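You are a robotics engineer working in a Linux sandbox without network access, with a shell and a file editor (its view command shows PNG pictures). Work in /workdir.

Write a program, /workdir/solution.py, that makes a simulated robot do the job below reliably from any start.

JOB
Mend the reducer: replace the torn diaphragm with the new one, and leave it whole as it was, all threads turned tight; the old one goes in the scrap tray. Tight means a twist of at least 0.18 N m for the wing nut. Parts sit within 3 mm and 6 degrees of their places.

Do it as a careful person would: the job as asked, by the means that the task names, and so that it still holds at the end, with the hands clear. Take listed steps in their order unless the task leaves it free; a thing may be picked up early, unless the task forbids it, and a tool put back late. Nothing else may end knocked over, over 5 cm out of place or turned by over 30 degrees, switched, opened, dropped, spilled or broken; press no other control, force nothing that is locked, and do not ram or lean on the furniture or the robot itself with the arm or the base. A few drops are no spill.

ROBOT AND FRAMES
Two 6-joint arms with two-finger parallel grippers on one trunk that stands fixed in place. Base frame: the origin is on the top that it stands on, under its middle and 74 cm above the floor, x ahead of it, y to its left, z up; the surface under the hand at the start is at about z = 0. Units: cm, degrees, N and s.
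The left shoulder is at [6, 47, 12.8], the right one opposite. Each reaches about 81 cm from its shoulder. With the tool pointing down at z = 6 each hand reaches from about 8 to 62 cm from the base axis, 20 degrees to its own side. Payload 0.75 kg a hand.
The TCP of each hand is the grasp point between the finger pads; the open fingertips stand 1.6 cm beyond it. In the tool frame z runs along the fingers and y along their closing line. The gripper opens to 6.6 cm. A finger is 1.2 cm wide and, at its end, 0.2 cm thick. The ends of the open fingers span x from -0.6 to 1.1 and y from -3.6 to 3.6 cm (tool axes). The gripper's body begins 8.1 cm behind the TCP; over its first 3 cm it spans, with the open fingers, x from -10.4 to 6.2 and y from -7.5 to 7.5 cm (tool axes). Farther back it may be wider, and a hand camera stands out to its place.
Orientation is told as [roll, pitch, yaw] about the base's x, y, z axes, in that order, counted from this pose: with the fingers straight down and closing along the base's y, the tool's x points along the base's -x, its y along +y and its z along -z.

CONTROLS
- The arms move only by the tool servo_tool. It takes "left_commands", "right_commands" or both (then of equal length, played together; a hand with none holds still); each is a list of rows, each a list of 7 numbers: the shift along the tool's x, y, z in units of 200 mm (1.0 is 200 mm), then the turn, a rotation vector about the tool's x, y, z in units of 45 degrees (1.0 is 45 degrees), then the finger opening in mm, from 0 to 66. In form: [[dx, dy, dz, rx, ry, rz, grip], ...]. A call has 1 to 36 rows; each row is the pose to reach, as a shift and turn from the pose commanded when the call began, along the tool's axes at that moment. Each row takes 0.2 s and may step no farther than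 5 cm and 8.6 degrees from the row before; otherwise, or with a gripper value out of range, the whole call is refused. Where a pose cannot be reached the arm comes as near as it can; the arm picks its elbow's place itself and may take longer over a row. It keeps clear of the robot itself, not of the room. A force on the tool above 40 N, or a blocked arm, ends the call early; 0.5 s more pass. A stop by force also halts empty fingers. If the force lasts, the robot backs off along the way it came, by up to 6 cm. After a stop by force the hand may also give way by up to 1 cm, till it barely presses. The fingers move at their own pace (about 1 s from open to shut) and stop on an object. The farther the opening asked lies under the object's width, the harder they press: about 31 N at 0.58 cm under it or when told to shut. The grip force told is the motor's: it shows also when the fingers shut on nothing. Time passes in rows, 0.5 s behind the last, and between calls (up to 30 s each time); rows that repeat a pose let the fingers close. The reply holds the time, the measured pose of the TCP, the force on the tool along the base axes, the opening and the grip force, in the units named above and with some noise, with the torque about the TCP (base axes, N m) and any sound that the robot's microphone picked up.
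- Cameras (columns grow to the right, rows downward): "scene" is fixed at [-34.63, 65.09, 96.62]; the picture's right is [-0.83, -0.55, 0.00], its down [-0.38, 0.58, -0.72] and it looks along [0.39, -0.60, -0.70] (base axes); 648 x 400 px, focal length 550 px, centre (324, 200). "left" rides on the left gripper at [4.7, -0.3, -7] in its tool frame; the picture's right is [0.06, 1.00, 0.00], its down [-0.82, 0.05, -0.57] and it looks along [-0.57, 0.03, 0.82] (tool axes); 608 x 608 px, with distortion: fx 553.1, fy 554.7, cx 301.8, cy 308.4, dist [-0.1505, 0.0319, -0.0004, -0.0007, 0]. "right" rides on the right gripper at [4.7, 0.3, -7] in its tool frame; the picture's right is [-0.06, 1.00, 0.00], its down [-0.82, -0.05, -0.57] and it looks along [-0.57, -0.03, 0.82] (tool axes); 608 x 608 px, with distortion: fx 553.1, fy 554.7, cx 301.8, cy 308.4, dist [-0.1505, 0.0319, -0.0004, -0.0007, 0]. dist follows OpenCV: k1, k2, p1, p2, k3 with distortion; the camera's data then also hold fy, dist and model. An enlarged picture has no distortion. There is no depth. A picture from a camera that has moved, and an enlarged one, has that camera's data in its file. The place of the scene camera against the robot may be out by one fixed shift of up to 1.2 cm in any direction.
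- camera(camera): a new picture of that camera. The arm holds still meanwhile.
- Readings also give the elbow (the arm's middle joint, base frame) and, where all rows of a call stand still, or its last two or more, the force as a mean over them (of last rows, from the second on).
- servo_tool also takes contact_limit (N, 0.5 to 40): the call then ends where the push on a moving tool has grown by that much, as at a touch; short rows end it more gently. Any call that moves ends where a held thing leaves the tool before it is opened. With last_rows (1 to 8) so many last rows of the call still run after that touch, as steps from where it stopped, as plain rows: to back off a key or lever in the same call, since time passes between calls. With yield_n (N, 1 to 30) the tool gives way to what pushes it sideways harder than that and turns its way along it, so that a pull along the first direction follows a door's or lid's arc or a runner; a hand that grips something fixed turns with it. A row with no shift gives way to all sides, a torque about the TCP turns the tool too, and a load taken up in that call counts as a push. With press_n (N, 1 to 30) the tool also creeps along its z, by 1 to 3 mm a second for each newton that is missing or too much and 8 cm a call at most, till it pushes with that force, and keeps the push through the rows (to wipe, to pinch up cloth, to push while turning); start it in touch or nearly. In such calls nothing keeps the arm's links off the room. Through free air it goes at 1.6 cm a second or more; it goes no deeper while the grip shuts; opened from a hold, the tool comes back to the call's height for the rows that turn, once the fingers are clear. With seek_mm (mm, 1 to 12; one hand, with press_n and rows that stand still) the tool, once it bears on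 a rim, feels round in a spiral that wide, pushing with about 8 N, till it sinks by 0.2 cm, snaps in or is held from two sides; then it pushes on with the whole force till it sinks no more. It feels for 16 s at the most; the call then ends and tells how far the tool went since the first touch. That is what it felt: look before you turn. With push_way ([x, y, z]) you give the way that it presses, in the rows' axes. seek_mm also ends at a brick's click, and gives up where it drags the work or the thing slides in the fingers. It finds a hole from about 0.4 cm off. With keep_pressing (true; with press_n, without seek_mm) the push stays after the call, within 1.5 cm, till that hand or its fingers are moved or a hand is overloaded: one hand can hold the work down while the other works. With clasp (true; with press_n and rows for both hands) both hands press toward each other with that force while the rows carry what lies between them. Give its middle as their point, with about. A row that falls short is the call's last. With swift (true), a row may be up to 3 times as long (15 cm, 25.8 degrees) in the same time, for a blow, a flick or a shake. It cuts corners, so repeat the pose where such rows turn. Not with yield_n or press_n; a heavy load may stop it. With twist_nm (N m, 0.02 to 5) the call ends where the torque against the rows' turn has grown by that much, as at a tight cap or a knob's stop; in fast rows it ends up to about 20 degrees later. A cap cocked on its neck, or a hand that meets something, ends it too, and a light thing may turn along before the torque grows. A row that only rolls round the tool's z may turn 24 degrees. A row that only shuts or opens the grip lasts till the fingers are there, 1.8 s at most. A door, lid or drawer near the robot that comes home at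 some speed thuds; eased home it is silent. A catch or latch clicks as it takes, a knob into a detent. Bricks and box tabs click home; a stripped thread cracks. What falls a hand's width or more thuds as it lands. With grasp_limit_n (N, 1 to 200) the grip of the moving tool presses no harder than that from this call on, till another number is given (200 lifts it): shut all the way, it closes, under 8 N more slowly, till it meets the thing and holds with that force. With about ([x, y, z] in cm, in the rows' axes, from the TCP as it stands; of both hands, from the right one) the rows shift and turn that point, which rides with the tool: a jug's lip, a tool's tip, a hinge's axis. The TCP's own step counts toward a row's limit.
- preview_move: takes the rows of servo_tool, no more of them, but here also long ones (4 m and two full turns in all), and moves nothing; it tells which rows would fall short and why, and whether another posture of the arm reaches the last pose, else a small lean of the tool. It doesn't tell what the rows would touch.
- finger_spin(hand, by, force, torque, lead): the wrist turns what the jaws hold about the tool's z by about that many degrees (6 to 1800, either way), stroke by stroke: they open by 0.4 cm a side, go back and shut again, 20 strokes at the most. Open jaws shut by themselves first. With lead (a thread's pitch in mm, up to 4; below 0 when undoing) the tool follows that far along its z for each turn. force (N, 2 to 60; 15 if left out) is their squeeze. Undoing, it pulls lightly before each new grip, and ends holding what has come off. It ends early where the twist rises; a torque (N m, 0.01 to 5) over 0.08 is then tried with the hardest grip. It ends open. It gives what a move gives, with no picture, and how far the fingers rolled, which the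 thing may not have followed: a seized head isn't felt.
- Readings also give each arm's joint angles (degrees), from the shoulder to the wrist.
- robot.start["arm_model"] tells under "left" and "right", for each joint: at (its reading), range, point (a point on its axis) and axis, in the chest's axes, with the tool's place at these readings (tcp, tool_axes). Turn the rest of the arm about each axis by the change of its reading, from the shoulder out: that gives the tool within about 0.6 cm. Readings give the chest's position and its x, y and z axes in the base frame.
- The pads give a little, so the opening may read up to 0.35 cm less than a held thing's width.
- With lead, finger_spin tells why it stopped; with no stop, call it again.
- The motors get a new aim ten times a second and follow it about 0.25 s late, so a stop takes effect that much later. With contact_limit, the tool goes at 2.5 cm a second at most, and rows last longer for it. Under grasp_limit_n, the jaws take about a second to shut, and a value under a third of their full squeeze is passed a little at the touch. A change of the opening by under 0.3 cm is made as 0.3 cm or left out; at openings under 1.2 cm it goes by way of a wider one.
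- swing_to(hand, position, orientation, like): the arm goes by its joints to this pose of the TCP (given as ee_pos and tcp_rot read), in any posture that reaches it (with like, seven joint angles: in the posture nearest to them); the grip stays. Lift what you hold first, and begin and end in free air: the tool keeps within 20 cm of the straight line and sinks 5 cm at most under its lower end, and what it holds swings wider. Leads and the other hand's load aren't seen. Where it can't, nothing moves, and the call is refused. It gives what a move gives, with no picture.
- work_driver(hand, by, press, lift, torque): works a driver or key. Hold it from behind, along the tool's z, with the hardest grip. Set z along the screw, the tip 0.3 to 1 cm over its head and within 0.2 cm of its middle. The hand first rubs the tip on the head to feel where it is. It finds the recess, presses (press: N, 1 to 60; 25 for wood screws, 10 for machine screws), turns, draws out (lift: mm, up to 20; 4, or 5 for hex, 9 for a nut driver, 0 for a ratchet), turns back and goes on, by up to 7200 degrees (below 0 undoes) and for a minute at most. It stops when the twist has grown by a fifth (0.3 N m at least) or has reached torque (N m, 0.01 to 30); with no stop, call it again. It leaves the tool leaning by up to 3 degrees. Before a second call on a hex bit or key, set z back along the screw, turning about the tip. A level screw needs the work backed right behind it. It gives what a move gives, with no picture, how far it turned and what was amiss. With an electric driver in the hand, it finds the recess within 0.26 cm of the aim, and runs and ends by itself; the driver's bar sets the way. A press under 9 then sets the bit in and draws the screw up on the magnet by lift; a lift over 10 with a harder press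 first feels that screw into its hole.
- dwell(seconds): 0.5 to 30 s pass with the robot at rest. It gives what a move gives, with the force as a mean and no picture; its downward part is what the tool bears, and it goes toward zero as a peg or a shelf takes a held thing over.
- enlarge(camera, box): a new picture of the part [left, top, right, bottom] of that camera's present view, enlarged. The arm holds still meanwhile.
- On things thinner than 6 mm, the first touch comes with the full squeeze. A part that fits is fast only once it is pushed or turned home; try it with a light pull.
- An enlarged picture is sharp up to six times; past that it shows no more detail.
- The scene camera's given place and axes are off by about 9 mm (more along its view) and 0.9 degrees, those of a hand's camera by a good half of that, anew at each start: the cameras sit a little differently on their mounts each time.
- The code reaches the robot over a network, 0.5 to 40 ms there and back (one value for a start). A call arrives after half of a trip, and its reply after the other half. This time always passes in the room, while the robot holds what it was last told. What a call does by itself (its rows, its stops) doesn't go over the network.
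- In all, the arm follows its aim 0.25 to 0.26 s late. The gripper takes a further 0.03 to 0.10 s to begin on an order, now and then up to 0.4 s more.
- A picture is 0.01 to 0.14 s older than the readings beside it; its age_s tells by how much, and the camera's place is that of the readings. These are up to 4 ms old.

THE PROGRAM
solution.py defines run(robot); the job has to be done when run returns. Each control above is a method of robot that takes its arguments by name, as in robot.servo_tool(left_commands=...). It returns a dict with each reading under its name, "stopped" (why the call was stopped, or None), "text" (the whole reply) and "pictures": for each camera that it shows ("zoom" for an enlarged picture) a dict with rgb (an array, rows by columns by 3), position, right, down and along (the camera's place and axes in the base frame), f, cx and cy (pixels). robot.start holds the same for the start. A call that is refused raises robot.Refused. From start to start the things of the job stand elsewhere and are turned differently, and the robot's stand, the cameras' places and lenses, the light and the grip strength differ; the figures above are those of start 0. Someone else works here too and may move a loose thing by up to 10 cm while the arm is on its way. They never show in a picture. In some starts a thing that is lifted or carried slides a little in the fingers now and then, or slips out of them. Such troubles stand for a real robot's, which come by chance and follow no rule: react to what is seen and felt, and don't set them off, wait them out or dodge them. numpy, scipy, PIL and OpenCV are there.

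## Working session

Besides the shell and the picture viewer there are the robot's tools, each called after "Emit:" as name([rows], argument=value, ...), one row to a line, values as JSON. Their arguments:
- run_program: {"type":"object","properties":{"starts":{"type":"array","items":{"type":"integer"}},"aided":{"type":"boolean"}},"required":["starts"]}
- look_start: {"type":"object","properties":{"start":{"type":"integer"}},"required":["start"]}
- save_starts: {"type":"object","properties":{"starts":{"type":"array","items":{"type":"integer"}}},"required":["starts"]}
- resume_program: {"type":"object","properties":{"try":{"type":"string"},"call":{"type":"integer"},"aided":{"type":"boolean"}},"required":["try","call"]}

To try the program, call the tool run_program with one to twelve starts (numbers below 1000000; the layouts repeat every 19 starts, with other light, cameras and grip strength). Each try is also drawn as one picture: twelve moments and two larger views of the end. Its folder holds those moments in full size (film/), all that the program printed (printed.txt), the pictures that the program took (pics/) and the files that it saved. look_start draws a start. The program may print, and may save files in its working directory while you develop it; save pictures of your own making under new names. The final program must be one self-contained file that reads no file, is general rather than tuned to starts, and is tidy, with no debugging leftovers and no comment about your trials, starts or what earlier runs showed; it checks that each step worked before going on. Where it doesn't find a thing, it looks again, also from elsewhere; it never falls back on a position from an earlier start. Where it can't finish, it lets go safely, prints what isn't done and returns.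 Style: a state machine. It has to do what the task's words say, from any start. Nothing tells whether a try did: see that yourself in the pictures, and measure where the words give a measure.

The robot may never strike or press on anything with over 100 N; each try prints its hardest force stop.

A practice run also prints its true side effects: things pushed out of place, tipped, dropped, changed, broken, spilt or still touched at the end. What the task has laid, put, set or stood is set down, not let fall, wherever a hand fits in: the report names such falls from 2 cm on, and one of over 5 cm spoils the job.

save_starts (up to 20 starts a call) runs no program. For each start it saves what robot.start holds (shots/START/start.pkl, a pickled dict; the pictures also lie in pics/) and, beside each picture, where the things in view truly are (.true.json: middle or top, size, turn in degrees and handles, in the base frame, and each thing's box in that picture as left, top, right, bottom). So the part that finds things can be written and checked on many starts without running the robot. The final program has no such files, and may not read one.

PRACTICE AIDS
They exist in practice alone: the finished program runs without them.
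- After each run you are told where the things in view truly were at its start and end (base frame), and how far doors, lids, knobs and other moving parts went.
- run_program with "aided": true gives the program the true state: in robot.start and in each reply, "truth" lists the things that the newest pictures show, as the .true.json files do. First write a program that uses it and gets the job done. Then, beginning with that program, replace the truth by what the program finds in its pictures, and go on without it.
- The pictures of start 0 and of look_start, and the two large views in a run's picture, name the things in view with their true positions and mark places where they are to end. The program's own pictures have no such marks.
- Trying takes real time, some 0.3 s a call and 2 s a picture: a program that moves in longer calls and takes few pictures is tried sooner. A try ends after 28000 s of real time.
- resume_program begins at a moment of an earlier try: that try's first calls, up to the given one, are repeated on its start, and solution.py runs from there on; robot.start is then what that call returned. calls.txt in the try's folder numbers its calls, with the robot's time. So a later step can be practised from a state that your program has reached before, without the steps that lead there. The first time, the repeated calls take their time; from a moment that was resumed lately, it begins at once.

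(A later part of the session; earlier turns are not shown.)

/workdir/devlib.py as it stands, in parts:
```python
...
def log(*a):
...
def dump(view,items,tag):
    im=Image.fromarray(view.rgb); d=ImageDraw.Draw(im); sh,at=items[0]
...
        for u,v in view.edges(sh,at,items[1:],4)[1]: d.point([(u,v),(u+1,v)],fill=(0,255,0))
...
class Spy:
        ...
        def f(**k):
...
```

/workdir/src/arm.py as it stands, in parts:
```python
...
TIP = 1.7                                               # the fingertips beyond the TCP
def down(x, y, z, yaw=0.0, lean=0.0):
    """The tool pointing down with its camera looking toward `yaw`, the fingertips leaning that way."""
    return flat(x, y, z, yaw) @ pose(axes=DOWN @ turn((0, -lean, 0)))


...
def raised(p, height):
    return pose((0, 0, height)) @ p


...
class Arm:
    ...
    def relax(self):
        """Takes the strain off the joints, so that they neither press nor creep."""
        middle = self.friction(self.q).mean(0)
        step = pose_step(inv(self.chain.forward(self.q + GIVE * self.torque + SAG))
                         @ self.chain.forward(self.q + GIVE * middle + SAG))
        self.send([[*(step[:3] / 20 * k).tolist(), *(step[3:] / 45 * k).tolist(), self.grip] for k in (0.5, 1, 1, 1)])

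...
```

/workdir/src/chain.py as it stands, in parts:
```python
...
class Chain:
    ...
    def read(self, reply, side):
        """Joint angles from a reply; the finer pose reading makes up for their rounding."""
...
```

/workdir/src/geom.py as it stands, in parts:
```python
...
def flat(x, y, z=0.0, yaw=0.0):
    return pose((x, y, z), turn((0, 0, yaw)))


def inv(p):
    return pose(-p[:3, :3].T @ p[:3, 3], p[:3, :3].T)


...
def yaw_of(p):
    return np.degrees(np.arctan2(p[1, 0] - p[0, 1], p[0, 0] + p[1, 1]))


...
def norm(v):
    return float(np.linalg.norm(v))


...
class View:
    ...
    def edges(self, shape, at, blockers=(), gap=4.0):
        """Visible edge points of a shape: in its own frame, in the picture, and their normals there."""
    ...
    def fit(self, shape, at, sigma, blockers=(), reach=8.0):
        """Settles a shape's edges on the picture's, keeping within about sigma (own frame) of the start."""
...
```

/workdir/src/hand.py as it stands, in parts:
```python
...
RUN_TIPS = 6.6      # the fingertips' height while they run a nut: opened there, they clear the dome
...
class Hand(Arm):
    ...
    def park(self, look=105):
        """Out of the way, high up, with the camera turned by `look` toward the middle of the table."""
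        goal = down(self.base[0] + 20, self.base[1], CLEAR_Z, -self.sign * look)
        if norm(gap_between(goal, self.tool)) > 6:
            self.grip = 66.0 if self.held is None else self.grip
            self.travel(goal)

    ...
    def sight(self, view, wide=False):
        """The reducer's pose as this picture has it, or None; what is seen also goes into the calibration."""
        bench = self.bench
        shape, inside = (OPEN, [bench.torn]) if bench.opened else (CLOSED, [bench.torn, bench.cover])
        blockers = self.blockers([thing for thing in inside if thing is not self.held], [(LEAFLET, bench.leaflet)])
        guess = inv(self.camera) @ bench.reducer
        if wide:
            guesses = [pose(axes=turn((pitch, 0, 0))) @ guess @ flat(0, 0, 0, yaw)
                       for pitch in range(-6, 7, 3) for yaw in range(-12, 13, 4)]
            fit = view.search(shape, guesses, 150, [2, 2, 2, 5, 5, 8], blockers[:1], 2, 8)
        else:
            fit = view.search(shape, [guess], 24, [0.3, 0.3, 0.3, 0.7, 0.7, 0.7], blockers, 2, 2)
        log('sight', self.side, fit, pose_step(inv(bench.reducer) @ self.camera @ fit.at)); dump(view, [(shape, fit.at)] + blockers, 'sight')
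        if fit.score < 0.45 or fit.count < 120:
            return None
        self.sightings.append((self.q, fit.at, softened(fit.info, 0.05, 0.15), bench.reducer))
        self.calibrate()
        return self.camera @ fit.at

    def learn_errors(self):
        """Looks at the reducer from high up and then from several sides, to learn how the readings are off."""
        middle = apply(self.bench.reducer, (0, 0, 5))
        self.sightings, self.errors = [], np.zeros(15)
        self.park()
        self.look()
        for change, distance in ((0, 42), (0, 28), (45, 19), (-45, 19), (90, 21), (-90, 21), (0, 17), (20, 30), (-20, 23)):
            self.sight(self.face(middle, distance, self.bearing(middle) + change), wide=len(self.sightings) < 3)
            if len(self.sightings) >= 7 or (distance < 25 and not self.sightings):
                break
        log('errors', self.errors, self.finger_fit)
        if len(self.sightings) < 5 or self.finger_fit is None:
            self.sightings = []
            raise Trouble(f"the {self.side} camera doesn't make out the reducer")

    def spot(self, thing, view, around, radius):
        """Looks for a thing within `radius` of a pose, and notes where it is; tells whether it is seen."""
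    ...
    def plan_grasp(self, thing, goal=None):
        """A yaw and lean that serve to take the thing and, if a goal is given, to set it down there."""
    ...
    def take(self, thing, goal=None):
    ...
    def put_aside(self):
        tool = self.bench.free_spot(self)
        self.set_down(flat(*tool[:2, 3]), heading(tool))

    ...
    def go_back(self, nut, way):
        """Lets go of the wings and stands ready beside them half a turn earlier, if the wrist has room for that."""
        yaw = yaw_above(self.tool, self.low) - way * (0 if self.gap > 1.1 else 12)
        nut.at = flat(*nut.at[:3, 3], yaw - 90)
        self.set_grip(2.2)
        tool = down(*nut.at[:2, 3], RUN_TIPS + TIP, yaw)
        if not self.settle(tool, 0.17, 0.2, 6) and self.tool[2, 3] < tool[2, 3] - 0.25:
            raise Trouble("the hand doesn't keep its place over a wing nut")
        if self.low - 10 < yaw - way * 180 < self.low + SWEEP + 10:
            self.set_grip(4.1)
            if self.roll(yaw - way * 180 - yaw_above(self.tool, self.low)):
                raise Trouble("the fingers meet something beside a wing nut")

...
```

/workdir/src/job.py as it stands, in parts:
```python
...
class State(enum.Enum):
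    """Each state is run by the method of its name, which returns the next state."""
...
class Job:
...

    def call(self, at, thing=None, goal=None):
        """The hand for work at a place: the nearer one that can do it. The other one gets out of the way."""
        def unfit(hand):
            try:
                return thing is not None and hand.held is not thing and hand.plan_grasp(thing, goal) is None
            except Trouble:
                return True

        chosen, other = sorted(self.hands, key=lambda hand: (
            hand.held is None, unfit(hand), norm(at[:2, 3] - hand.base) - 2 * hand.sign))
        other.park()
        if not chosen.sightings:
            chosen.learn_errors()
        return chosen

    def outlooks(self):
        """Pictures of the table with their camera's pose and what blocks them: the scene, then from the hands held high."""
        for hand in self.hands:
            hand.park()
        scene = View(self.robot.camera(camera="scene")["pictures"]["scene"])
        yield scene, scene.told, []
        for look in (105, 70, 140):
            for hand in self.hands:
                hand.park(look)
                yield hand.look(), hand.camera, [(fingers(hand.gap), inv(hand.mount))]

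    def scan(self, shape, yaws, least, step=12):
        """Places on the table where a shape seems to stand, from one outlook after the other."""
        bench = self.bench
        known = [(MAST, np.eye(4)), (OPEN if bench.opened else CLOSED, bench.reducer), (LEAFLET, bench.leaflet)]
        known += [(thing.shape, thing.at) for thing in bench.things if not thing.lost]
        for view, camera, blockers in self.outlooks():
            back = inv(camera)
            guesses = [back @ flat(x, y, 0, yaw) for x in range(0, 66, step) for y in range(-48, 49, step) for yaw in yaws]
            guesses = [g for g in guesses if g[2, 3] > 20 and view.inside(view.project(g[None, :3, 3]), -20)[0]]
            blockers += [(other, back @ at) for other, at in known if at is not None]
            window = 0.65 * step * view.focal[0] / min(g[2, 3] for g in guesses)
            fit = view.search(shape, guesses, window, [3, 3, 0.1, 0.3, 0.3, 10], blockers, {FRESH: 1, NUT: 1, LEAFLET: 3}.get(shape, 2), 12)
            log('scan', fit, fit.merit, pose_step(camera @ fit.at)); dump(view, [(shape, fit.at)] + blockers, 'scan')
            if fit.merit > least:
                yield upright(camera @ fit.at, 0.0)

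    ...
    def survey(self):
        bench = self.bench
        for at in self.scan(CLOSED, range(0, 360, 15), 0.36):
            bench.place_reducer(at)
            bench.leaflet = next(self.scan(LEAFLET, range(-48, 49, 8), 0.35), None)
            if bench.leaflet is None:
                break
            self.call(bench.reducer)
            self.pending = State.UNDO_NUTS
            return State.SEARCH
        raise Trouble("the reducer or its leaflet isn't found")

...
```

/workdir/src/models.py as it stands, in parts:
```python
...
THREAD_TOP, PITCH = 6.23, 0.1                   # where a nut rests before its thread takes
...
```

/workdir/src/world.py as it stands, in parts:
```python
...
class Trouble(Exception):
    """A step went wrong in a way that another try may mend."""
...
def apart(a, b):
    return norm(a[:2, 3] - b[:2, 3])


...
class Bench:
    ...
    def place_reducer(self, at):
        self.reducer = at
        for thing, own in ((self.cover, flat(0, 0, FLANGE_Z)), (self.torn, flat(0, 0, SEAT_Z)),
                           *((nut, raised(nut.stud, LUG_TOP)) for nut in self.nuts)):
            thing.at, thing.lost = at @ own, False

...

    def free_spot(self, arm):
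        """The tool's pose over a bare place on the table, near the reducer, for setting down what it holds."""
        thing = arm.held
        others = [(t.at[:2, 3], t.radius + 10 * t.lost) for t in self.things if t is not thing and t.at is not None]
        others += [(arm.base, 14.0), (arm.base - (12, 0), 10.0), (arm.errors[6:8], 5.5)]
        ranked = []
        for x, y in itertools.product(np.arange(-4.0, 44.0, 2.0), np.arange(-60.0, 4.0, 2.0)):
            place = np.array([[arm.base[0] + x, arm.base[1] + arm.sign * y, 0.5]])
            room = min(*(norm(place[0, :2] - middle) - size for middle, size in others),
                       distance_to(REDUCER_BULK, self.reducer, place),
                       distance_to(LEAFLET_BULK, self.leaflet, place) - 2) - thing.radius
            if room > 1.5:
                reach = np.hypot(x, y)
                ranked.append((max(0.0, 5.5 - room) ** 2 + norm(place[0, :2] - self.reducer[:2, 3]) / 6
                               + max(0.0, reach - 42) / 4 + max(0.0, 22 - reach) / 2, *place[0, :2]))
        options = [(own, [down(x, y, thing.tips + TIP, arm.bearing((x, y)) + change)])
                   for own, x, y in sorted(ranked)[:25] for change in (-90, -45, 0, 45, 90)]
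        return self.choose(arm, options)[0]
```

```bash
            hand.take(torn, floor)
            hand.set_down(floor, hand.bearing(floor[:, 3]))
            hand.find(bench.tray)
            hand.find(torn)
        if not bench.in_tray(torn):
            raise Trouble("the torn diaphragm doesn't lie in the tray")
        return State.SEAT_NEW

    def put_in_place(self, thing, seat, entry, slack):
        """Takes a thing to its seat on the reducer, and sees that it sits there."""
        goal = self.bench.reducer @ seat
        hand = self.call(thing.at, thing, goal)
        hand.take(thing, goal)
        hand.fit_on(seat, entry, None if thing.period else hand.bearing(goal[:, 3]))
        hand.release()
        thing.at = goal
        hand.find(thing)
        if apart(thing.at, goal) > slack:
            raise Trouble(f"the {thing.name} doesn't sit in its place")

    def seat_new(self):
        self.put_in_place(self.bench.fresh, flat(0, 0, SEAT_Z), FLANGE_Z + 0.1, 0.25)
        return State.REFIT_COVER

    def refit_cover(self):
        self.put_in_place(self.bench.cover, flat(0, 0, FLANGE_Z), STUD_TOP, 0.25)
        return State.START_NUTS

    def start_nuts(self):
        for nut in self.bench.nuts:
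            if nut.stage == "off":
                hand = self.call(self.bench.reducer @ nut.stud, nut)
                hand.take(nut)
                hand.fit_on(raised(nut.stud, THREAD_TOP), STUD_TOP, hand.sweep_start(nut) + SWEEP - 30)
                hand.release()
                nut.stage = "started"
                return State.RUN_NUTS
        return State.TIGHTEN_NUTS

    def run_nuts(self):
        for nut in self.bench.nuts:
            if nut.stage == "started":
                self.call(nut.at).run_down(nut)
                nut.stage = "down"
        return State.START_NUTS

    def tighten_nuts(self):
        for nut in reversed(self.bench.nuts):
            if nut.stage == "down":
                hand = self.call(nut.at)
                firm = hand.tighten(nut)
                hand.read_nut(nut)
                if not firm or nut.at[2, 3] > LUG_TOP + 0.35:
                    nut.stage, self.pending = "started", State.RUN_NUTS
                    raise Trouble("a wing nut isn't down tight")
                nut.stage = "tight"
        return State.FINISH

    def finish(self):
        for hand in self.hands:
            hand.park()
        print("The reducer is mended.")

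    def recover(self):
        for hand in self.hands:
            if hand.held is None and hand.tool[2, 3] < 12:
                hand.release(min(hand.gap + 1.0, 6.6))
        return State.SEARCH if self.bench.leaflet is not None else self.pending

    def give_up(self):
        for hand in self.hands:
            with contextlib.suppress(Trouble, self.robot.Refused):
                if hand.held is not None:
                    hand.put_aside()
                hand.park()
        steps = list(State)
        print("Not done:", "; ".join(step.value for step in steps[steps.index(self.pending):steps.index(State.FINISH)]))


def run(robot):
    Job(robot).run()
E
python3 - <<'E'
s=open('/workdir/src/geom.py').read()
s=s.replace("import numpy as np\nimport cv2\n","import collections\nimport contextlib\nimport enum\nimport itertools\n\nimport cv2\nimport numpy as np\n")
open('/workdir/src/geom.py','w').write(s)
s=open('/workdir/src/hand.py').read()
s=s.replace("RUN_TIPS = 6.6 ","FIRM_TWIST = 0.4    # N m read at the wrist: the 0.18 that counts as tight, and room for the joint's friction\nRUN_TIPS = 6.6 ")
s=s.replace("        self.bench = bench\n","        self.bench = bench\n        self.low = 0.0      # the yaw at which the sweep over the nut in work begins\n")
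open('/workdir/src/hand.py','w').write(s)
E
cat > devlib.py <<'E'
import pickle, time as _time
from PIL import Image, ImageDraw
np.set_printoptions(suppress=True,linewidth=200,precision=2)
DUMPS=[0]; STAGE=['']; NCALL=[0]; LAST=[None]
def log(*a):
    f=lambda x: '%.2f/%d/c%.1f'%(x.score,x.count,x.colour) if isinstance(x,Fit) else '%.2f'%x if isinstance(x,float) else str(x)
    with open('log.txt','a') as o: print('[%d c%d]'%(DUMPS[0],NCALL[0]),*map(f,a),file=o)
def dump(view,items,tag):
    im=Image.fromarray(view.rgb); d=ImageDraw.Draw(im); sh,at=items[0]
    if at[2,3]>1:
        for u,v in view.edges(sh,at,items[1:],4)[1]: d.point([(u,v),(u+1,v)],fill=(0,255,0))
    im.save('d%03d_%s.jpg'%(DUMPS[0],tag),quality=85); DUMPS[0]+=1
class Spy:
    def __init__(s,robot): s.r=robot; s.start=robot.start; s.Refused=robot.Refused; s.seen={}
    def __getattr__(s,name):
        def f(**k):
            NCALL[0]+=1; r=getattr(s.r,name)(**k); LAST[0]=r
            if r.get('sound'): log('SOUND',r['sound'])
            if r.get('stopped') and 'twist' not in r['stopped']: log('STOPPED',r['stopped'][:150])
            if name=='camera':
                for t in r.get('truth') or []:
                    if t['name'] in('scrap','lid','white spirit bottle'): continue
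                    c=np.array([*t['centre'],t['yaw'],t.get('tilt',0)],float); old=s.seen.setdefault(t['name'],[])
                    if not any(norm((c-o)*(1,1,1,0,0.1))<0.3 for o in old[-3:]): old.append(c); log('   truth',t['name'],c)
            return r
        return f
def _look(self):
    v=_old_look(self); r=LAST[0]; pic=r['pictures'][self.side]
    m=dict(n=DUMPS[0],call=NCALL[0],side=self.side,q=self.q,errors=self.errors,mount=self.mount,tool=self.tool,gap=self.gap,held=self.held and self.held.name,hold=self.hold,truth=r.get('truth'),time=r.get('time'),stage=STAGE[0],pic={k:x for k,x in pic.items() if k!='rgb'})
    pickle.dump(m,open('meta.pkl','ab'))
    return v
_old_look=Arm.look; Arm.look=_look
def run(robot):
    job=Job(Spy(robot))
    try: job.run()
    finally: log('end',LAST[0].get('time'),'cpu',_time.process_time())
E
cat > build.py <<'E'
import sys,re
PARTS='geom,models,chain,arm,world,hand,job'.split(',')
def source(final):
    out=[]
    for p in PARTS:
        s=open(f'/workdir/src/{p}.py').read()
        s=re.sub(r'(?m)^from (%s) import \*\n'%'|'.join(PARTS),'',s)
        if final: s=re.sub(r'(?m)^ *(log|dump)\(.*\n','',s)
        out.append(s.strip('\n'))
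    return '\n\n\n'.join(out)+'\n'
if __name__=='__main__':
    if sys.argv[1]=='final': s=source(True)
    else: s=source(False)+''.join('\n\n'+open('/workdir/'+f).read() for f in ['devlib.py']+sys.argv[2:])
    open('/workdir/solution.py','w').write(s)
E
python3 build.py dev; python3 -c "import solution"; cat dev.py
```

```text
import sys; sys.path.insert(0,'/workdir/src')
from geom import *
import pickle, json
from PIL import Image, ImageDraw
from scipy.optimize import least_squares
def draw(view,items,scale=2,box=None,gap=3):
    box=box or (0,0,*view.size)
    im=Image.fromarray(view.rgb).crop(box); im=im.resize((int(im.width*scale),int(im.height*scale)),Image.BICUBIC); d=ImageDraw.Draw(im)
    cols=[(0,255,0),(255,0,255),(0,255,255),(255,255,0),(255,0,0),(0,0,255)]
    for k,(sh,at) in enumerate(items):
        if not hasattr(sh,'corners'): continue
        _,px,_=view.edges(sh,at,[it for j,it in enumerate(items) if j!=k],gap)
        for u,v in (px-box[:2]+.5)*scale: d.rectangle([u-.5,v-.5,u+.5,v+.5],fill=cols[k%6])
    return im
def sheet(ims,out,cols=2):
    w=max(i.width for i in ims); h=max(i.height for i in ims)
    W=Image.new('RGB',(w*cols,h*((len(ims)+cols-1)//cols)))
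    for k,i in enumerate(ims): W.paste(i,((k%cols)*w,(k//cols)*h))
    W.save(out)
def loadpic(f):
    p=json.load(open(f+'.json')); p['rgb']=np.asarray(Image.open(f+'.png').convert('RGB')); return p
def bundle(make,P,free,data,iters=4,verbose=True,reach=(5,3,2,2)):
    """make(P)->(drawn,plain); data: list of [view,at,blockers]"""
    for it in range(iters):
        sh=Shape(*make(P)); cor=[]
        for v,at,bl in data:
            pts,px,n=v.edges(sh,at,bl); e,t=sh.last
            off,s=v.nearest_edges(px,n,reach[min(it,len(reach)-1)])
            cor.append((sh.ends[e],t,px+off[:,None]*n,n,s))
        x0=np.r_[[P[k] for k in free],np.zeros(6*len(data))]
        def res(x):
            Q=dict(P); Q.update(zip(free,x)); C=np.vstack(make(Q)[0]); out=[(x[:len(free)]-x0[:len(free)])*2, x[len(free):]*0.05]
            for k,((v,at,bl),(e,t,g,n,s)) in enumerate(zip(data,cor)):
                p=C[e[:,0]]*(1-t[:,None])+C[e[:,1]]*t[:,None]
                out.append(s*((v.project(apply(at@step_pose(x[len(free)+6*k:][:6]),p))-g)*n).sum(1))
            return np.concatenate(out)
        s=least_squares(res,x0,loss='cauchy',f_scale=0.7,max_nfev=12)
        P.update(zip(free,s.x))
        for k,d in enumerate(data): d[1]=d[1]@step_pose(s.x[len(free)+6*k:][:6])
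        if verbose: print(it,'median',np.median(np.abs(s.fun)).round(3),{k:round(float(P[k]),3) for k in free})
    return P
```

Emit:
run_program(starts=[6,12], aided=true)

```text
start 6: the program ran to its end; ended at 613 s after 348 calls; force stops 0; side effects: gr cover is still touched; picture: runs/031_start6/film.png
truly, at the start (base frame, cm): new diaphragm middle [15.1, 29.3, 1.1], turned -70.0 degrees; reducer cover middle [14.5, 9.0, 7.1], turned -90.0 degrees; wing nut middle [14.5, 15.6, 6.5], turned -90.0 degrees; wing nut middle [14.5, 2.4, 6.5], turned -90.0 degrees; scrap top [14.5, -22.0, 0.4], turned -90.0 degrees; leaflet middle [35.1, 20.7, 13.3], turned -90.0 degrees; scrap tray middle [14.5, -22.0, 1.4], turned -90.0 degrees; white spirit bottle middle [52.0, 68.0, 12.2], turned -100.0 degrees
truly, at the end (base frame, cm): new diaphragm middle [15.1, 29.3, 1.1], turned -70.0 degrees; reducer cover middle [14.6, 8.9, 10.4], turned -90.0 degrees; wing nut middle [14.5, -5.0, 0.9], turned -60.0 degrees; wing nut middle [2.5, 20.9, 0.9], turned -121.0 degrees; torn diaphragm middle [14.5, 9.0, 5.7], turned -90.0 degrees; scrap top [14.5, -22.0, 0.4], turned -90.0 degrees; leaflet middle [35.1, 20.7, 13.3], turned -90.0 degrees; scrap tray middle [14.5, -22.0, 1.4], turned -90.0 degrees
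Trouble in the step 'take off the wing nuts': the fingers shut on a wing nut's tips
Trouble in the step 'lift off the cover': a place is out of the left hand's reach
Trouble in the step 'lift off the cover': a place is out of the left hand's reach
Trouble in the step 'lift off the cover': a place is out of the left hand's reach
Trouble in the step 'lift off the cover': a place is out of the left hand's reach
Trouble in the step 'lift off the cover': a place is out of the left hand's reach
Trouble in the step 'lift off the cover': a place is out of the left hand's reach
Trouble in the step 'lift off the cover': a place is out of the left hand's reach
Not done: lift off the cover; put the torn diaphragm in the scrap tray; seat the new diaphragm; put the cover back; put the wing nuts on their studs; run the wing nuts down; turn the wing nuts tight

start 12: the program ran to its end; ended at 1294 s after 795 calls; force stops 0; side effects: none; picture: runs/031_start12/film.png
truly, at the start (base frame, cm): new diaphragm middle [13.7, 29.5, 1.1], turned 57.0 degrees; reducer cover middle [14.5, 14.0, 7.1], turned -90.0 degrees; wing nut middle [14.5, 20.6, 6.5], turned -90.0 degrees; wing nut middle [14.5, 7.4, 6.5], turned -90.0 degrees; scrap top [14.5, -17.0, 0.4], turned -90.0 degrees; scrap tray middle [14.5, -17.0, 1.4], turned -90.0 degrees; leaflet middle [40.1, 3.9, 13.3], turned -79.0 degrees
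truly, at the end (base frame, cm): reducer cover middle [14.5, 14.0, 7.1], turned -90.0 degrees; wing nut middle [14.5, 20.6, 6.5], turned -42.0 degrees; wing nut middle [14.5, 7.4, 6.5], turned -46.0 degrees; torn diaphragm middle [14.5, -16.8, 1.5], turned -97.0 degrees; scrap top [14.5, -17.0, 0.4], turned -90.0 degrees; scrap tray middle [14.5, -17.0, 1.4], turned -90.0 degrees
Trouble in the step 'lift off the cover': the cover slipped out of the fingers
Trouble in the step 'run the wing nuts down': the fingers shut on a wing nut's tips
The reducer is mended.
```

```bash
cd /workdir; ls runs | tail -5; grep -v -E "stroke|tighten " runs/031_start6/log.txt | cut -c1-150 | head -90
```

```text
030_start14
030_start6
030_start9
031_start12
031_start6
[0 c0] ===== CLEAR_VIEW
[0 c2] ===== SURVEY
[0 c5]    truth new diaphragm [ 15.1  29.3   1.1 -70.    0. ]
[0 c5]    truth reducer cover [ 14.5   9.    7.1 -90.    0. ]
[0 c5]    truth wing nut [ 14.5  15.6   6.5 -90.    0. ]
[0 c5]    truth wing nut [ 14.5   2.4   6.5 -90.    0. ]
[0 c5]    truth leaflet [ 35.1  20.7  13.3 -90.    0. ]
[0 c5]    truth scrap tray [ 14.5 -22.    1.4 -90.    0. ]
[0 c5] scan 0.63/156/c0.5 0.47 [  14.54    9.05    0.      0.03    0.03 -179.77]
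[1 c6] scan 0.74/243/c0.9 0.70 [36.39 21.13  0.02 -0.1  -0.02 -1.97]
[2 c10] sight left 0.61/484/c0.0 [-0.11  1.47  0.48  0.79  2.06 -4.52]
[3 c12] sight left 0.61/674/c0.0 [-0.08  0.05 -0.15 -0.03  0.09 -0.12]
[4 c14] sight left 0.52/963/c0.0 [-0.15  0.1  -0.07  0.07  0.17 -0.13]
[5 c16] sight left 0.59/743/c0.0 [0.03 0.1  0.   0.29 0.17 0.06]
[6 c18] sight left 0.56/859/c0.5 [-0.05  0.07  0.03  0.12  0.    0.01]
[7 c21] sight left 0.56/864/c0.0 [ 0.05  0.05  0.02  0.21 -0.02 -0.01]
[8 c23] sight left 0.58/713/c0.0 [ 0.02  0.03 -0.04  0.1   0.04 -0.07]
[9 c23] errors [-1.04 -0.89  1.47  2.33  0.48  4.44  0.5   0.08  0.25  0.43 -0.23 -0.43  0.34  0.25  0.02] 0.83/273/c1.0
[9 c23] ===== SEARCH
[9 c26] scan 0.84/49/c1.0 0.64 [15.42 29.97  0.    0.01 -0.01 -0.05]
[10 c28] spot new diaphragm 0.77/408/c1.0 [14.94 29.45 -0.05  0.14 -0.05 -0.4 ]
[11 c30] scan 0.68/27/c0.5 0.36 [11.47 22.16 -0.   -0.    0.    0.46]
[12 c32] spot scrap tray 0.25/377/c0.3 [17.91 25.56 -0.   -0.01  0.01 -0.12]
[13 c34] spot scrap tray 0.25/253/c0.5 [18.35 34.19  0.   -0.01 -0.01 -0.12]
[14 c37] spot scrap tray 0.22/298/c0.3 [16.78 32.85  0.    0.01 -0.01  0.03]
[15 c40] spot scrap tray 0.23/102/c0.0 [-2.14  8.68  0.   -0.   -0.   85.49]
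[16 c42] scan 0.50/100/c1.0 0.44 [ 15.1  -21.38  -0.    -0.01  -0.     4.24]
[17 c46] sight right 0.60/455/c0.0 [-2.29  1.82 -1.58  2.46  2.07 -0.69]
[18 c48] sight right 0.64/677/c0.0 [-0.1  -0.03  0.26  0.52  0.21 -0.  ]
[19 c50] sight right 0.64/742/c0.0 [ 0.07 -0.05 -0.04  0.1   0.16 -0.02]
[20 c52] sight right 0.59/820/c0.0 [-0.    0.04 -0.04  0.02  0.18  0.05]
[21 c54] sight right 0.64/787/c0.0 [ 0.   -0.04  0.04  0.13  0.09  0.  ]
[22 c56] sight right 0.57/847/c0.5 [-0.07 -0.02 -0.02 -0.1   0.14  0.04]
[23 c58] sight right 0.65/674/c0.0 [-0.01  0.01 -0.04 -0.07  0.09  0.01]
[24 c58] errors [ 0.57 -0.38 -0.71  2.55 -1.54  0.49  0.35 -0.52 -0.01 -0.05 -0.07 -0.3   0.29 -0.14  0.13] 0.84/293/c1.0
[24 c60] spot scrap tray 0.38/633/c1.0 [ 15.24 -21.69   0.01   0.24   0.04   1.42]
[25 c62] spot scrap tray 0.60/506/c1.0 [ 15.23 -21.76   0.04   0.33   0.02   0.22]
[26 c64] spot scrap tray 0.65/623/c1.0 [ 15.2  -21.83   0.1    0.2   -0.15  -0.2 ]
[27 c64] ===== UNDO_NUTS
[27 c70] sight left 0.67/371/c0.5 [ 0.01  0.04  0.03 -0.24 -0.05  0.05]
[28 c70] nut 0.77/134/c0.7 [ 0.01  0.02  5.56  0.4   0.06 -0.04]
[29 c108] TROUBLE the fingers shut on a wing nut's tips
[29 c108] ===== RECOVER
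[29 c111] ===== SEARCH
[29 c111] ===== UNDO_NUTS
[29 c113] sight left 0.58/394/c0.5 [ 0.03  0.04  0.02 -0.05 -0.02 -0.02]
[30 c113] nut 0.76/154/c0.9 [-0.03 -0.06  5.89  0.22 -0.5  56.26]
[31 c117] sight left 0.65/434/c0.5 [-0.03  0.01  0.03 -0.16  0.03  0.05]
[32 c117] nut 0.73/151/c0.8 [ 0.01 -0.04  5.81  0.01 -0.01 56.43]
[33 c173] pull 0.01 [-0.19  3.9  -6.54] 1.20
[33 c184] pull -0.01 [ 0.42 -2.35 -8.1 ] 1.20
[33 c192] pull 0.01 [ 0.42 -6.9  -6.64] 1.20
[33 c203] pull 0.51 [ 1.16 -0.2  -4.87] 1.20
[33 c205]    truth wing nut [14.4  2.7  8.1 42.   1. ]
[33 c205] hold wing nut 0.68/200/c0.9 [   0.06    0.     -1.8    -0.02   -0.15 -112.92] 1.20
[34 c210]    truth wing nut [   2.6   21.1    2.7 -122.     1. ]
[34 c210] hold wing nut 0.66/201/c0.9 [   0.04    0.01   -1.76    0.54   -0.03 -112.68] 1.20
[35 c217] set down wing nut 0.07 [-0.8 -1.1 -1.1]
[35 c223]    truth wing nut [ 14.5  15.6   6.5 -90.    0. ]
[35 c223]    truth wing nut [   2.5   20.9    0.9 -121.     0. ]
[35 c223] sight left 0.50/724/c0.0 [ 0.02 -0.   -0.05  0.19  0.06  0.02]
[36 c223] nut 0.76/123/c0.7 [-0.01  0.04  5.59  0.02  0.12 -0.02]
[37 c258] STOPPED stopped in row 3 (left hand): the held thing left the tool; the commanded pose is now the measured one
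[37 c298] pull 0.01 [ 0.32  4.24 -6.68] 1.20
[37 c307] pull 0.01 [ 1.57 -1.14 -6.62] 1.20
[37 c317] pull 0.36 [ 2.36 -0.64 -4.82] 1.20
[37 c319]    truth wing nut [14.4 15.8  8.8  0.   0. ]
[37 c319] hold wing nut 0.68/192/c0.9 [  -0.06    0.01   -2.03    0.06    0.11 -113.89] 1.20
[38 c323]    truth wing nut [ 14.2  -5.1   2.7 -60.    0. ]
[38 c323] hold wing nut 0.63/192/c0.9 [  -0.06    0.01   -2.03    0.23   -0.21 -113.78] 1.20
[39 c330] set down wing nut 0.07 [ 0.  -1.2  1.9]
[39 c333] ===== LIFT_COVER
[39 c336]    truth wing nut [ 14.5  -5.    0.9 -60.    0. ]
[39 c336]    truth wing nut [   2.5   20.9    0.9 -121.     0. ]
[39 c336] spot cover 0.59/428/c0.8 [  14.57    9.03    5.02    0.14   -0.06 -179.75]
[40 c338] spot cover 0.57/529/c0.7 [  14.56    9.07    5.02    0.18   -0.09 -179.77]
[41 c348]    truth reducer cover [ 14.6   8.9  10.4 -90.    1. ]
[41 c348] hold cover 0.63/544/c0.8 [   0.01   -0.01   -4.49    0.39   -0.42 -179.95] 3.15
[42 c348] TROUBLE a place is out of the left hand's reach
[42 c348] ===== RECOVER
[42 c348] ===== SEARCH
[42 c348] ===== LIFT_COVER
[42 c348] TROUBLE a place is out of the left hand's reach
[42 c348] ===== RECOVER
[42 c348] ===== SEARCH
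[42 c348] ===== LIFT_COVER
[42 c348] TROUBLE a place is out of the left hand's reach
[42 c348] ===== RECOVER
[42 c348] ===== SEARCH
[42 c348] ===== LIFT_COVER
```

```bash
cd /workdir; grep -n -B7 -A9 "TROUBLE" runs/031_start12/log.txt | cut -c1-150; grep -B6 -A12 "wing nut's tips" runs/031_start6/log.txt | cut -c1-150 | head -20; tail -1 runs/031_start12/log.txt
```

```text
82-[29 c278]    truth wing nut [   0.6   22.7    0.9 -123.     0. ]
83-[29 c278]    truth wing nut [25.4 34.9  0.9 13.   0. ]
84-[29 c278] spot cover 0.61/447/c0.8 [14.99 14.47  4.99  0.03 -0.01  0.63]
85-[30 c280] spot cover 0.62/521/c0.7 [15.02 14.47  5.    0.04 -0.08  0.64]
86-[31 c290]    truth reducer cover [ 14.6  14.   10.4 -90.    0. ]
87-[31 c290] hold cover 0.72/542/c0.8 [ 0.09  0.   -4.46  0.08 -0.62 -0.08] 3.15
88-[32 c293] STOPPED stopped in row 6 (left hand): the held thing left the tool; the commanded pose is now the measured one
89:[32 c293] TROUBLE the cover slipped out of the fingers
90-[32 c293] ===== RECOVER
91-[32 c296] ===== SEARCH
92-[32 c298]    truth reducer cover [  37.7   40.9    2.1 -106.     0. ]
93-[32 c298] spot cover 0.54/451/c0.9 [37.87 41.56  0.02  0.09 -0.11 -8.8 ]
94-[33 c298] ===== LIFT_COVER
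95-[33 c298] ===== SCRAP_TORN
96-[33 c301]    truth torn diaphragm [ 14.5  14.    5.7 -90.    0. ]
97-[33 c301] spot scrap tray 0.79/639/c1.0 [ 15.2  -16.53   0.12  -0.32   0.09   0.62]
98-[34 c303] spot torn diaphragm 0.74/413/c1.0 [14.95 14.53  4.59  0.04 -0.09 -0.95]
--
192-[65 c621] stroke -176 [15.06  7.67  8.8 ] 0.09 0.73 None
193-[65 c632] stroke -175 [15.18  7.67  9.08] 0.06 0.88 None
194-[65 c643] stroke -176 [15.09  7.5   9.35] 0.02 0.75 None
195-[65 c654] stroke -175 [15.18  7.57  9.28] 0.06 0.70 None
196-[65 c665] stroke -176 [15.27  7.35  9.9 ] 0.01 0.83 None
197-[65 c676] stroke -176 [15.27  7.4   9.56] 0.04 0.86 None
198-[65 c687] stroke -175 [15.23  7.46  9.32] 0.05 0.70 None
199:[65 c697] TROUBLE the fingers shut on a wing nut's tips
200-[65 c697] ===== RECOVER
201-[65 c700] ===== SEARCH
202-[65 c700] ===== RUN_NUTS
203-[65 c702]    truth wing nut [14.5  7.4  6.5 99.   0. ]
204-[65 c702] nut 0.74/163/c0.9 [-0.04  0.01  5.78  0.07  0.19  9.08]
205-[66 c704] nut 0.77/145/c0.7 [-0.01  0.03  5.79  0.13 -0.11  8.94]
206-[67 c714] stroke -176 [14.95  7.96  8.24] 0.05 0.94 None
207-[67 c722] STOPPED stopped in row 12 (left hand): the torque grew by the amount asked; the commanded pose is now the measured one
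208-[67 c722] stroke -57 [15.05  7.91  8.13] 0.00 1.22 stopped in row 12 (left hand): the torque grew by the amount asked; the commanded pose is now t
[27 c64] ===== UNDO_NUTS
[27 c70] sight left 0.67/371/c0.5 [ 0.01  0.04  0.03 -0.24 -0.05  0.05]
[28 c70] nut 0.77/134/c0.7 [ 0.01  0.02  5.56  0.4   0.06 -0.04]
[29 c84] stroke 65 [14.55  2.48  8.38] 0.00 0.82 None
[29 c91] stroke 65 [14.63  2.55  8.09] -0.06 1.23 None
[29 c98] stroke 64 [14.28  2.29  8.9 ] -0.06 0.80 None
[29 c108] TROUBLE the fingers shut on a wing nut's tips
[29 c108] ===== RECOVER
[29 c111] ===== SEARCH
[29 c111] ===== UNDO_NUTS
[29 c113] sight left 0.58/394/c0.5 [ 0.03  0.04  0.02 -0.05 -0.02 -0.02]
[30 c113] nut 0.76/154/c0.9 [-0.03 -0.06  5.89  0.22 -0.5  56.26]
[31 c117] sight left 0.65/434/c0.5 [-0.03  0.01  0.03 -0.16  0.03  0.05]
[32 c117] nut 0.73/151/c0.8 [ 0.01 -0.04  5.81  0.01 -0.01 56.43]
[33 c131] stroke 65 [14.57  2.49  8.33] -0.04 1.20 None
[33 c136] stroke 65 [14.55  2.44  8.23] -0.01 1.23 None
[33 c141] stroke 64 [14.55  2.47  8.23] -0.05 1.23 None
[33 c147] stroke 65 [14.57  2.6   8.55] -0.06 0.88 None
[33 c154] stroke 65 [14.5   2.6   8.54] -0.05 0.80 None
[72 c795] end 1294.00 cpu 32.55
```

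```bash
cd /workdir; ls runs/031_start12 | grep -v "^d[0-9]"; sed -n '620,640p' runs/031_start12/calls.txt | cut -c1-260; grep stroke runs/031_start12/log.txt | cut -c1-70 | awk '{printf "%s | ", $0; if(NR%2==0) print ""}'
```

```text
calls.txt
film
film.png
log.txt
meta.pkl
pics
printed.txt
solution.py
620 1051.0 s servo_tool
621 1059.1 s servo_tool
622 1060.4 s servo_tool
623 1061.5 s servo_tool
624 1062.4 s servo_tool
625 1063.3 s servo_tool
626 1064.2 s servo_tool
627 1065.1 s servo_tool
628 1066.0 s servo_tool
629 1067.5 s servo_tool
630 1069.8 s servo_tool
631 1071.3 s servo_tool
632 1077.4 s servo_tool
633 1078.7 s servo_tool
634 1079.8 s servo_tool
635 1080.7 s servo_tool
636 1081.6 s servo_tool
637 1082.5 s servo_tool
638 1083.4 s servo_tool
639 1084.3 s servo_tool
640 1085.8 s servo_tool
[23 c69] stroke 29 [15.02 21.15  8.29] -0.04 0.83 None | [23 c76] stroke 30 [15.02 21.08  8.31] -0.10 0.75 None | 
[23 c83] stroke 29 [15.1  21.06  8.33] -0.07 0.75 None | [23 c90] stroke 29 [14.9  21.05  8.2 ] 0.00 1.22 None | 
[23 c95] stroke 29 [14.93 21.08  8.2 ] -0.07 1.22 None | [23 c100] stroke 29 [14.96 21.1   8.17] -0.04 1.22 None | 
[23 c105] stroke 29 [14.95 21.09  8.17] -0.01 1.22 None | [23 c110] stroke 29 [14.96 21.08  8.19] -0.04 1.22 None | 
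[23 c115] stroke 30 [14.97 21.11  8.18] -0.06 1.22 None | [23 c120] stroke 29 [14.93 21.1   8.14] -0.05 1.22 None | 
[23 c125] stroke 29 [14.96 21.1   8.13] -0.04 1.22 None | [23 c134] stroke 29 [14.88 21.05  8.48] -0.11 1.22 None | 
[23 c142] stroke 29 [14.89 21.08  8.46] -0.04 1.22 None | [27 c178] stroke 23 [15.23  7.89  8.43] -0.08 0.83 None | 
[27 c185] stroke 23 [15.15  7.83  8.29] -0.06 0.83 None | [27 c192] stroke 23 [15.19  8.05  8.43] -0.11 0.91 None | 
[27 c199] stroke 23 [15.11  7.91  8.11] -0.05 1.22 None | [27 c205] stroke 23 [15.13  8.06  8.57] -0.07 0.91 None | 
[27 c212] stroke 23 [15.16  7.9   8.11] -0.06 1.22 None | [27 c217] stroke 23 [15.04  7.87  8.07] -0.06 1.22 None | 
[27 c223] stroke 23 [15.25  7.85  8.66] -0.01 0.78 None | [27 c230] stroke 23 [15.    7.83  8.11] -0.12 1.30 None | 
[27 c235] stroke 23 [15.1   7.89  8.05] -0.07 1.30 None | [27 c241] stroke 23 [15.28  7.83  8.79] -0.03 0.83 None | 
[27 c248] stroke 23 [14.95  7.82  8.14] -0.02 1.30 None | [27 c257] stroke 23 [14.94  7.87  8.43] -0.01 1.27 None | 
[59 c443] stroke -170 [14.9  21.07  8.22] 0.03 1.30 None | [59 c448] stroke -169 [14.92 21.07  8.2 ] 0.03 1.30 None | 
[59 c453] stroke -169 [14.95 21.08  8.19] 0.03 1.30 None | [59 c458] stroke -169 [14.9  21.05  8.18] -0.02 1.30 None | 
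[59 c463] stroke -170 [14.89 21.06  8.19] 0.00 1.27 None | [59 c468] stroke -169 [14.91 21.06  8.21] -0.01 1.27 None | 
[59 c473] stroke -169 [14.96 21.07  8.17] 0.00 1.27 None | [59 c478] stroke -169 [15.   21.07  8.2 ] 0.04 1.22 None | 
[59 c483] stroke -169 [14.97 21.08  8.26] 0.06 1.22 None | [59 c489] stroke -169 [14.78 21.08  8.51] 0.07 0.86 None | 
[59 c496] stroke -169 [14.97 21.08  8.05] 0.07 1.22 None | [59 c502] stroke -170 [14.76 20.96  8.53] 0.05 0.88 None | 
[59 c509] stroke -53 [14.87 20.81  8.34] 0.07 0.96 stopped in row 12 ( | [65 c557] stroke -176 [15.08  7.84  8.27] 0.04 1.30 None | 
[65 c562] stroke -176 [15.05  7.85  8.29] 0.02 1.30 None | [65 c567] stroke -175 [15.08  7.87  8.25] 0.02 1.27 None | 
[65 c572] stroke -175 [15.08  7.87  8.27] 0.05 1.27 None | [65 c577] stroke -176 [15.05  7.86  8.21] 0.06 1.27 None | 
[65 c582] stroke -175 [15.06  7.86  8.26] 0.01 1.27 None | [65 c587] stroke -175 [14.88  7.84  8.25] 0.05 1.22 None | 
[65 c593] stroke -138 [15.04  7.93  8.47] 0.02 0.68 stopped in row 13  | [65 c594] stroke -176 [15.11  7.95  8.44] 0.05 0.70 None | 
[65 c601] stroke -175 [15.14  7.87  8.  ] 0.09 1.27 None | [65 c607] stroke -175 [14.89  7.74  8.52] 0.07 0.81 None | 
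[65 c614] stroke -176 [15.2   7.89  7.96] 0.02 1.27 None | [65 c621] stroke -176 [15.06  7.67  8.8 ] 0.09 0.73 None | 
[65 c632] stroke -175 [15.18  7.67  9.08] 0.06 0.88 None | [65 c643] stroke -176 [15.09  7.5   9.35] 0.02 0.75 None | 
[65 c654] stroke -175 [15.18  7.57  9.28] 0.06 0.70 None | [65 c665] stroke -176 [15.27  7.35  9.9 ] 0.01 0.83 None | 
[65 c676] stroke -176 [15.27  7.4   9.56] 0.04 0.86 None | [65 c687] stroke -175 [15.23  7.46  9.32] 0.05 0.70 None | 
[67 c714] stroke -176 [14.95  7.96  8.24] 0.05 0.94 None | [67 c722] stroke -57 [15.05  7.91  8.13] 0.00 1.22 stopped in row 12 ( | 
```

```bash
cd /workdir; python3 - <<'E'
import re
def sub(f,a,b):
    s=open(f).read(); assert s.count(a)==1,(f,a,s.count(a)); open(f,'w').write(s.replace(a,b))
sub('src/hand.py','''for pitch in range(-6, 7, 3) for yaw in range(-12, 13, 4)]
''','''for pitch in range(-6, 7, 3) for yaw in range(-12, 13, 4)]
            guesses += [g @ flat(0, 0, 0, 180) for g in guesses if not self.sightings]
''')
sub('src/hand.py','''            return None
        self.sightings.append(''','''            return None
        if abs(yaw_of(inv(guess) @ fit.at)) > 90:
            bench.place_reducer(bench.reducer @ flat(0, 0, 0, 180))
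        self.sightings.append(''')
sub('src/hand.py','''            self.sightings = []
            raise Trouble(f"the {self.side} camera''','''            raise Trouble(f"the {self.side} camera''')
sub('src/hand.py','self.bench.free_spot(self)','self.bench.free_spot(self, self.held)')
sub('src/hand.py','''            raise Trouble("the hand doesn't keep its place over a wing nut")
''','''            raise Trouble("the hand doesn't keep its place over a wing nut")
        if self.q is not before:
            self.relax()
''')
sub('src/hand.py','''        tool = down(*nut.at[:2, 3], RUN_TIPS + TIP, yaw)
''','''        tool, before = down(*nut.at[:2, 3], RUN_TIPS + TIP, yaw), self.q
''')
sub('src/world.py','''    def free_spot(self, arm):
        """The tool's pose over a bare place on the table, near the reducer, for setting down what it holds."""
        thing = arm.held
''','''    def free_spot(self, arm, thing):
        """The tool's pose over a bare place on the table, near the reducer, for setting down the thing."""
''')
sub('src/world.py','np.arange(-60.0, 4.0, 2.0)','np.arange(-60.0, 14.0, 2.0)')
sub('src/world.py','if room > 1.5:','if room > 1.0:')
s=open('src/job.py').read()
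a=s.index('    def call(self'); b=s.index('    def outlooks')
s=s[:a]+'''    def call(self, at, thing=None, goal=None):
        """The hand best fit to work at a place, or to take a thing from there to a goal or else to a free spot.

        The other one gets out of the way."""
        def effort(hand):
            reach = norm(at[:2, 3] - hand.base) - 2 * hand.sign
            if hand.held is not None or thing is None:
                return reach if hand.held is None else 0.0
            try:
                hand.plan_grasp(thing, goal)
                return reach + (2 * apart(self.bench.free_spot(hand, thing), at) if goal is None else 0.0)
            except Trouble:
                return np.inf

        chosen, other = sorted(self.hands, key=effort)
        other.park()
        return chosen

'''+s[b:]
s=s.replace('''            self.call(bench.reducer)
''','''            for hand in self.hands:
                hand.learn_errors()
                hand.park()
''')
s=s.replace('''hand = self.call(self.bench.reducer @ nut.stud, nut)
                hand.take(nut)
''','''stud = self.bench.reducer @ raised(nut.stud, THREAD_TOP)
                hand = self.call(nut.at, nut, stud)
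                hand.take(nut)
''')
s=s.replace("if fit.merit > least:","if fit.merit > least and fit.count > 0.5 * len(view.edges(shape, fit.at)[0]):")
s=s.replace("return State.SEARCH if self.bench.leaflet is not None else self.pending","return self.pending if self.pending in (State.CLEAR_VIEW, State.SURVEY) else State.SEARCH")
open('src/job.py','w').write(s)
sub('devlib.py',"            if r.get('sound')","            if name!='camera': CALLS.append((NCALL[0],k,{a:b for a,b in r.items() if a not in('pictures','truth','text')},[f.function for f in inspect.stack(0)[1:6]]))\n            if r.get('sound')")
sub('devlib.py',"import pickle,","import inspect, pickle,")
sub('devlib.py',"DUMPS=[0];","CALLS=[]; DUMPS=[0];")
sub('devlib.py',"    finally: log(","    finally: pickle.dump((CALLS,{k:v for k,v in robot.start.items() if k!='pictures'}),open('calls.pkl','wb')); log(")
E
python3 build.py dev; python3 -c "import solution"; ls runs/031_start6 | head -30
```

```text
calls.txt
d000_scan.jpg
d001_scan.jpg
d002_sight.jpg
d003_sight.jpg
d004_sight.jpg
d005_sight.jpg
d006_sight.jpg
d007_sight.jpg
d008_sight.jpg
d009_scan.jpg
d010_spot.jpg
d011_scan.jpg
d012_spot.jpg
d013_spot.jpg
d014_spot.jpg
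d015_spot.jpg
d016_scan.jpg
d017_sight.jpg
d018_sight.jpg
d019_sight.jpg
d020_sight.jpg
d021_sight.jpg
d022_sight.jpg
d023_sight.jpg
d024_spot.jpg
d025_spot.jpg
d026_spot.jpg
d027_sight.jpg
d028_nut.jpg
```

Emit:
run_program(starts=[6,12,4,5], aided=true)

```text
start 6: the program ran to its end; ended at 1236 s after 742 calls; force stops 0; side effects: none; picture: runs/032_start6/film.png
truly, at the start (base frame, cm): new diaphragm middle [15.1, 29.3, 1.1], turned -70.0 degrees; reducer cover middle [14.5, 9.0, 7.1], turned -90.0 degrees; wing nut middle [14.5, 15.6, 6.5], turned -90.0 degrees; wing nut middle [14.5, 2.4, 6.5], turned -90.0 degrees; scrap top [14.5, -22.0, 0.4], turned -90.0 degrees; leaflet middle [35.1, 20.7, 13.3], turned -90.0 degrees; scrap tray middle [14.5, -22.0, 1.4], turned -90.0 degrees; white spirit bottle middle [52.0, 68.0, 12.2], turned -100.0 degrees
truly, at the end (base frame, cm): reducer cover middle [14.5, 8.9, 7.1], turned -90.0 degrees; wing nut middle [14.5, 15.6, 6.5], turned -25.0 degrees; wing nut middle [14.5, 2.4, 6.5], turned -136.0 degrees; torn diaphragm middle [14.6, -21.3, 1.5], turned -130.0 degrees; scrap top [14.5, -22.0, 0.4], turned -90.0 degrees; lid middle [52.0, 68.0, 23.6], turned -100.0 degrees; leaflet middle [35.1, 20.7, 13.3], turned -90.0 degrees; white spirit bottle middle [52.0, 68.0, 12.2], turned -100.0 degrees; scrap tray middle [14.5, -22.0, 1.4], turned -90.0 degrees
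The reducer is mended.

start 12: the program ran to its end; ended at 1222 s after 749 calls; force stops 0; side effects: none; picture: runs/032_start12/film.png
truly, at the start (base frame, cm): new diaphragm middle [13.7, 29.5, 1.1], turned 57.0 degrees; reducer cover middle [14.5, 14.0, 7.1], turned -90.0 degrees; wing nut middle [14.5, 20.6, 6.5], turned -90.0 degrees; wing nut middle [14.5, 7.4, 6.5], turned -90.0 degrees; scrap top [14.5, -17.0, 0.4], turned -90.0 degrees; scrap tray middle [14.5, -17.0, 1.4], turned -90.0 degrees; leaflet middle [40.1, 3.9, 13.3], turned -79.0 degrees
truly, at the end (base frame, cm): reducer cover middle [14.5, 14.0, 7.1], turned -90.0 degrees; wing nut middle [14.5, 20.6, 6.5], turned -19.0 degrees; wing nut middle [14.5, 7.4, 6.5], turned 145.0 degrees; torn diaphragm middle [14.7, -16.8, 1.5], turned -97.0 degrees; scrap top [14.5, -16.9, 0.4], turned -90.0 degrees; scrap tray middle [14.5, -16.9, 1.4], turned -90.0 degrees
The reducer is mended.

start 4: the program ran to its end; ended at 1585 s after 966 calls; force stops 0; side effects: none; picture: runs/032_start4/film.png
truly, at the start (base frame, cm): new diaphragm middle [11.9, 25.6, 1.1], turned -103.0 degrees; reducer cover middle [29.5, 9.0, 7.1], turned -90.0 degrees; wing nut middle [29.5, 15.6, 6.5], turned -90.0 degrees; wing nut middle [29.5, 2.4, 6.5], turned -90.0 degrees; scrap top [29.5, -22.0, 0.4], turned -90.0 degrees; leaflet middle [51.6, 3.3, 13.3], turned -99.0 degrees; scrap tray middle [29.5, -22.0, 1.4], turned -90.0 degrees
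truly, at the end (base frame, cm): reducer cover middle [29.4, 9.0, 7.1], turned -90.0 degrees; wing nut middle [29.5, 15.6, 6.5], turned 11.0 degrees; wing nut middle [29.5, 2.4, 6.5], turned -33.0 degrees; torn diaphragm middle [29.6, -21.8, 1.5], turned -106.0 degrees; scrap top [29.5, -21.9, 0.4], turned -90.0 degrees; scrap tray middle [29.5, -21.9, 1.4], turned -90.0 degrees
Trouble in the step 'find the reducer and its leaflet': the left camera doesn't make out the reducer
Trouble in the step 'find the reducer and its leaflet': the left camera doesn't make out the reducer
Trouble in the step 'take off the wing nuts': the fingers shut on a wing nut's tips
Trouble in the step 'put the torn diaphragm in the scrap tray': the torn diaphragm slipped out of the fingers
Trouble in the step 'seat the new diaphragm': the new diaphragm is no longer where it was
The reducer is mended.

start 5: the program ran to its end; ended at 294 s after 145 calls; force stops 0; side effects: none; picture: runs/032_start5/film.png
truly, at the start (base frame, cm): new diaphragm middle [23.4, 15.8, 1.1], turned -150.0 degrees; reducer cover middle [24.5, -6.0, 7.1], turned -90.0 degrees; wing nut middle [24.5, 0.6, 6.5], turned -90.0 degrees; wing nut middle [24.5, -12.6, 6.5], turned -90.0 degrees; scrap top [24.5, -37.0, 0.4], turned -90.0 degrees; leaflet middle [52.2, -2.9, 13.3], turned -76.0 degrees; scrap tray middle [24.5, -37.0, 1.4], turned -90.0 degrees
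truly, at the end (base frame, cm): new diaphragm middle [23.4, 15.8, 1.1], turned -150.0 degrees; reducer cover middle [24.5, -6.0, 7.1], turned -90.0 degrees; wing nut middle [24.5, 0.6, 6.5], turned -90.0 degrees; wing nut middle [24.5, -12.6, 6.5], turned -90.0 degrees; scrap top [24.5, -37.0, 0.4], turned -90.0 degrees; scrap tray middle [24.5, -37.0, 1.4], turned -90.0 degrees
Trouble in the step 'find the reducer and its leaflet': the left camera doesn't make out the reducer
Trouble in the step 'find the reducer and its leaflet': the left camera doesn't make out the reducer
Trouble in the step 'find the reducer and its leaflet': the left camera doesn't make out the reducer
Trouble in the step 'find the reducer and its leaflet': the left camera doesn't make out the reducer
Trouble in the step 'find the reducer and its leaflet': the left camera doesn't make out the reducer
Trouble in the step 'find the reducer and its leaflet': the left camera doesn't make out the reducer
Trouble in the step 'find the reducer and its leaflet': the left camera doesn't make out the reducer
Not done: find the reducer and its leaflet; find the loose things; take off the wing nuts; lift off the cover; put the torn diaphragm in the scrap tray; seat the new diaphragm; put the cover back; put the wing nuts on their studs; run the wing nuts down; turn the wing nuts tight
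```

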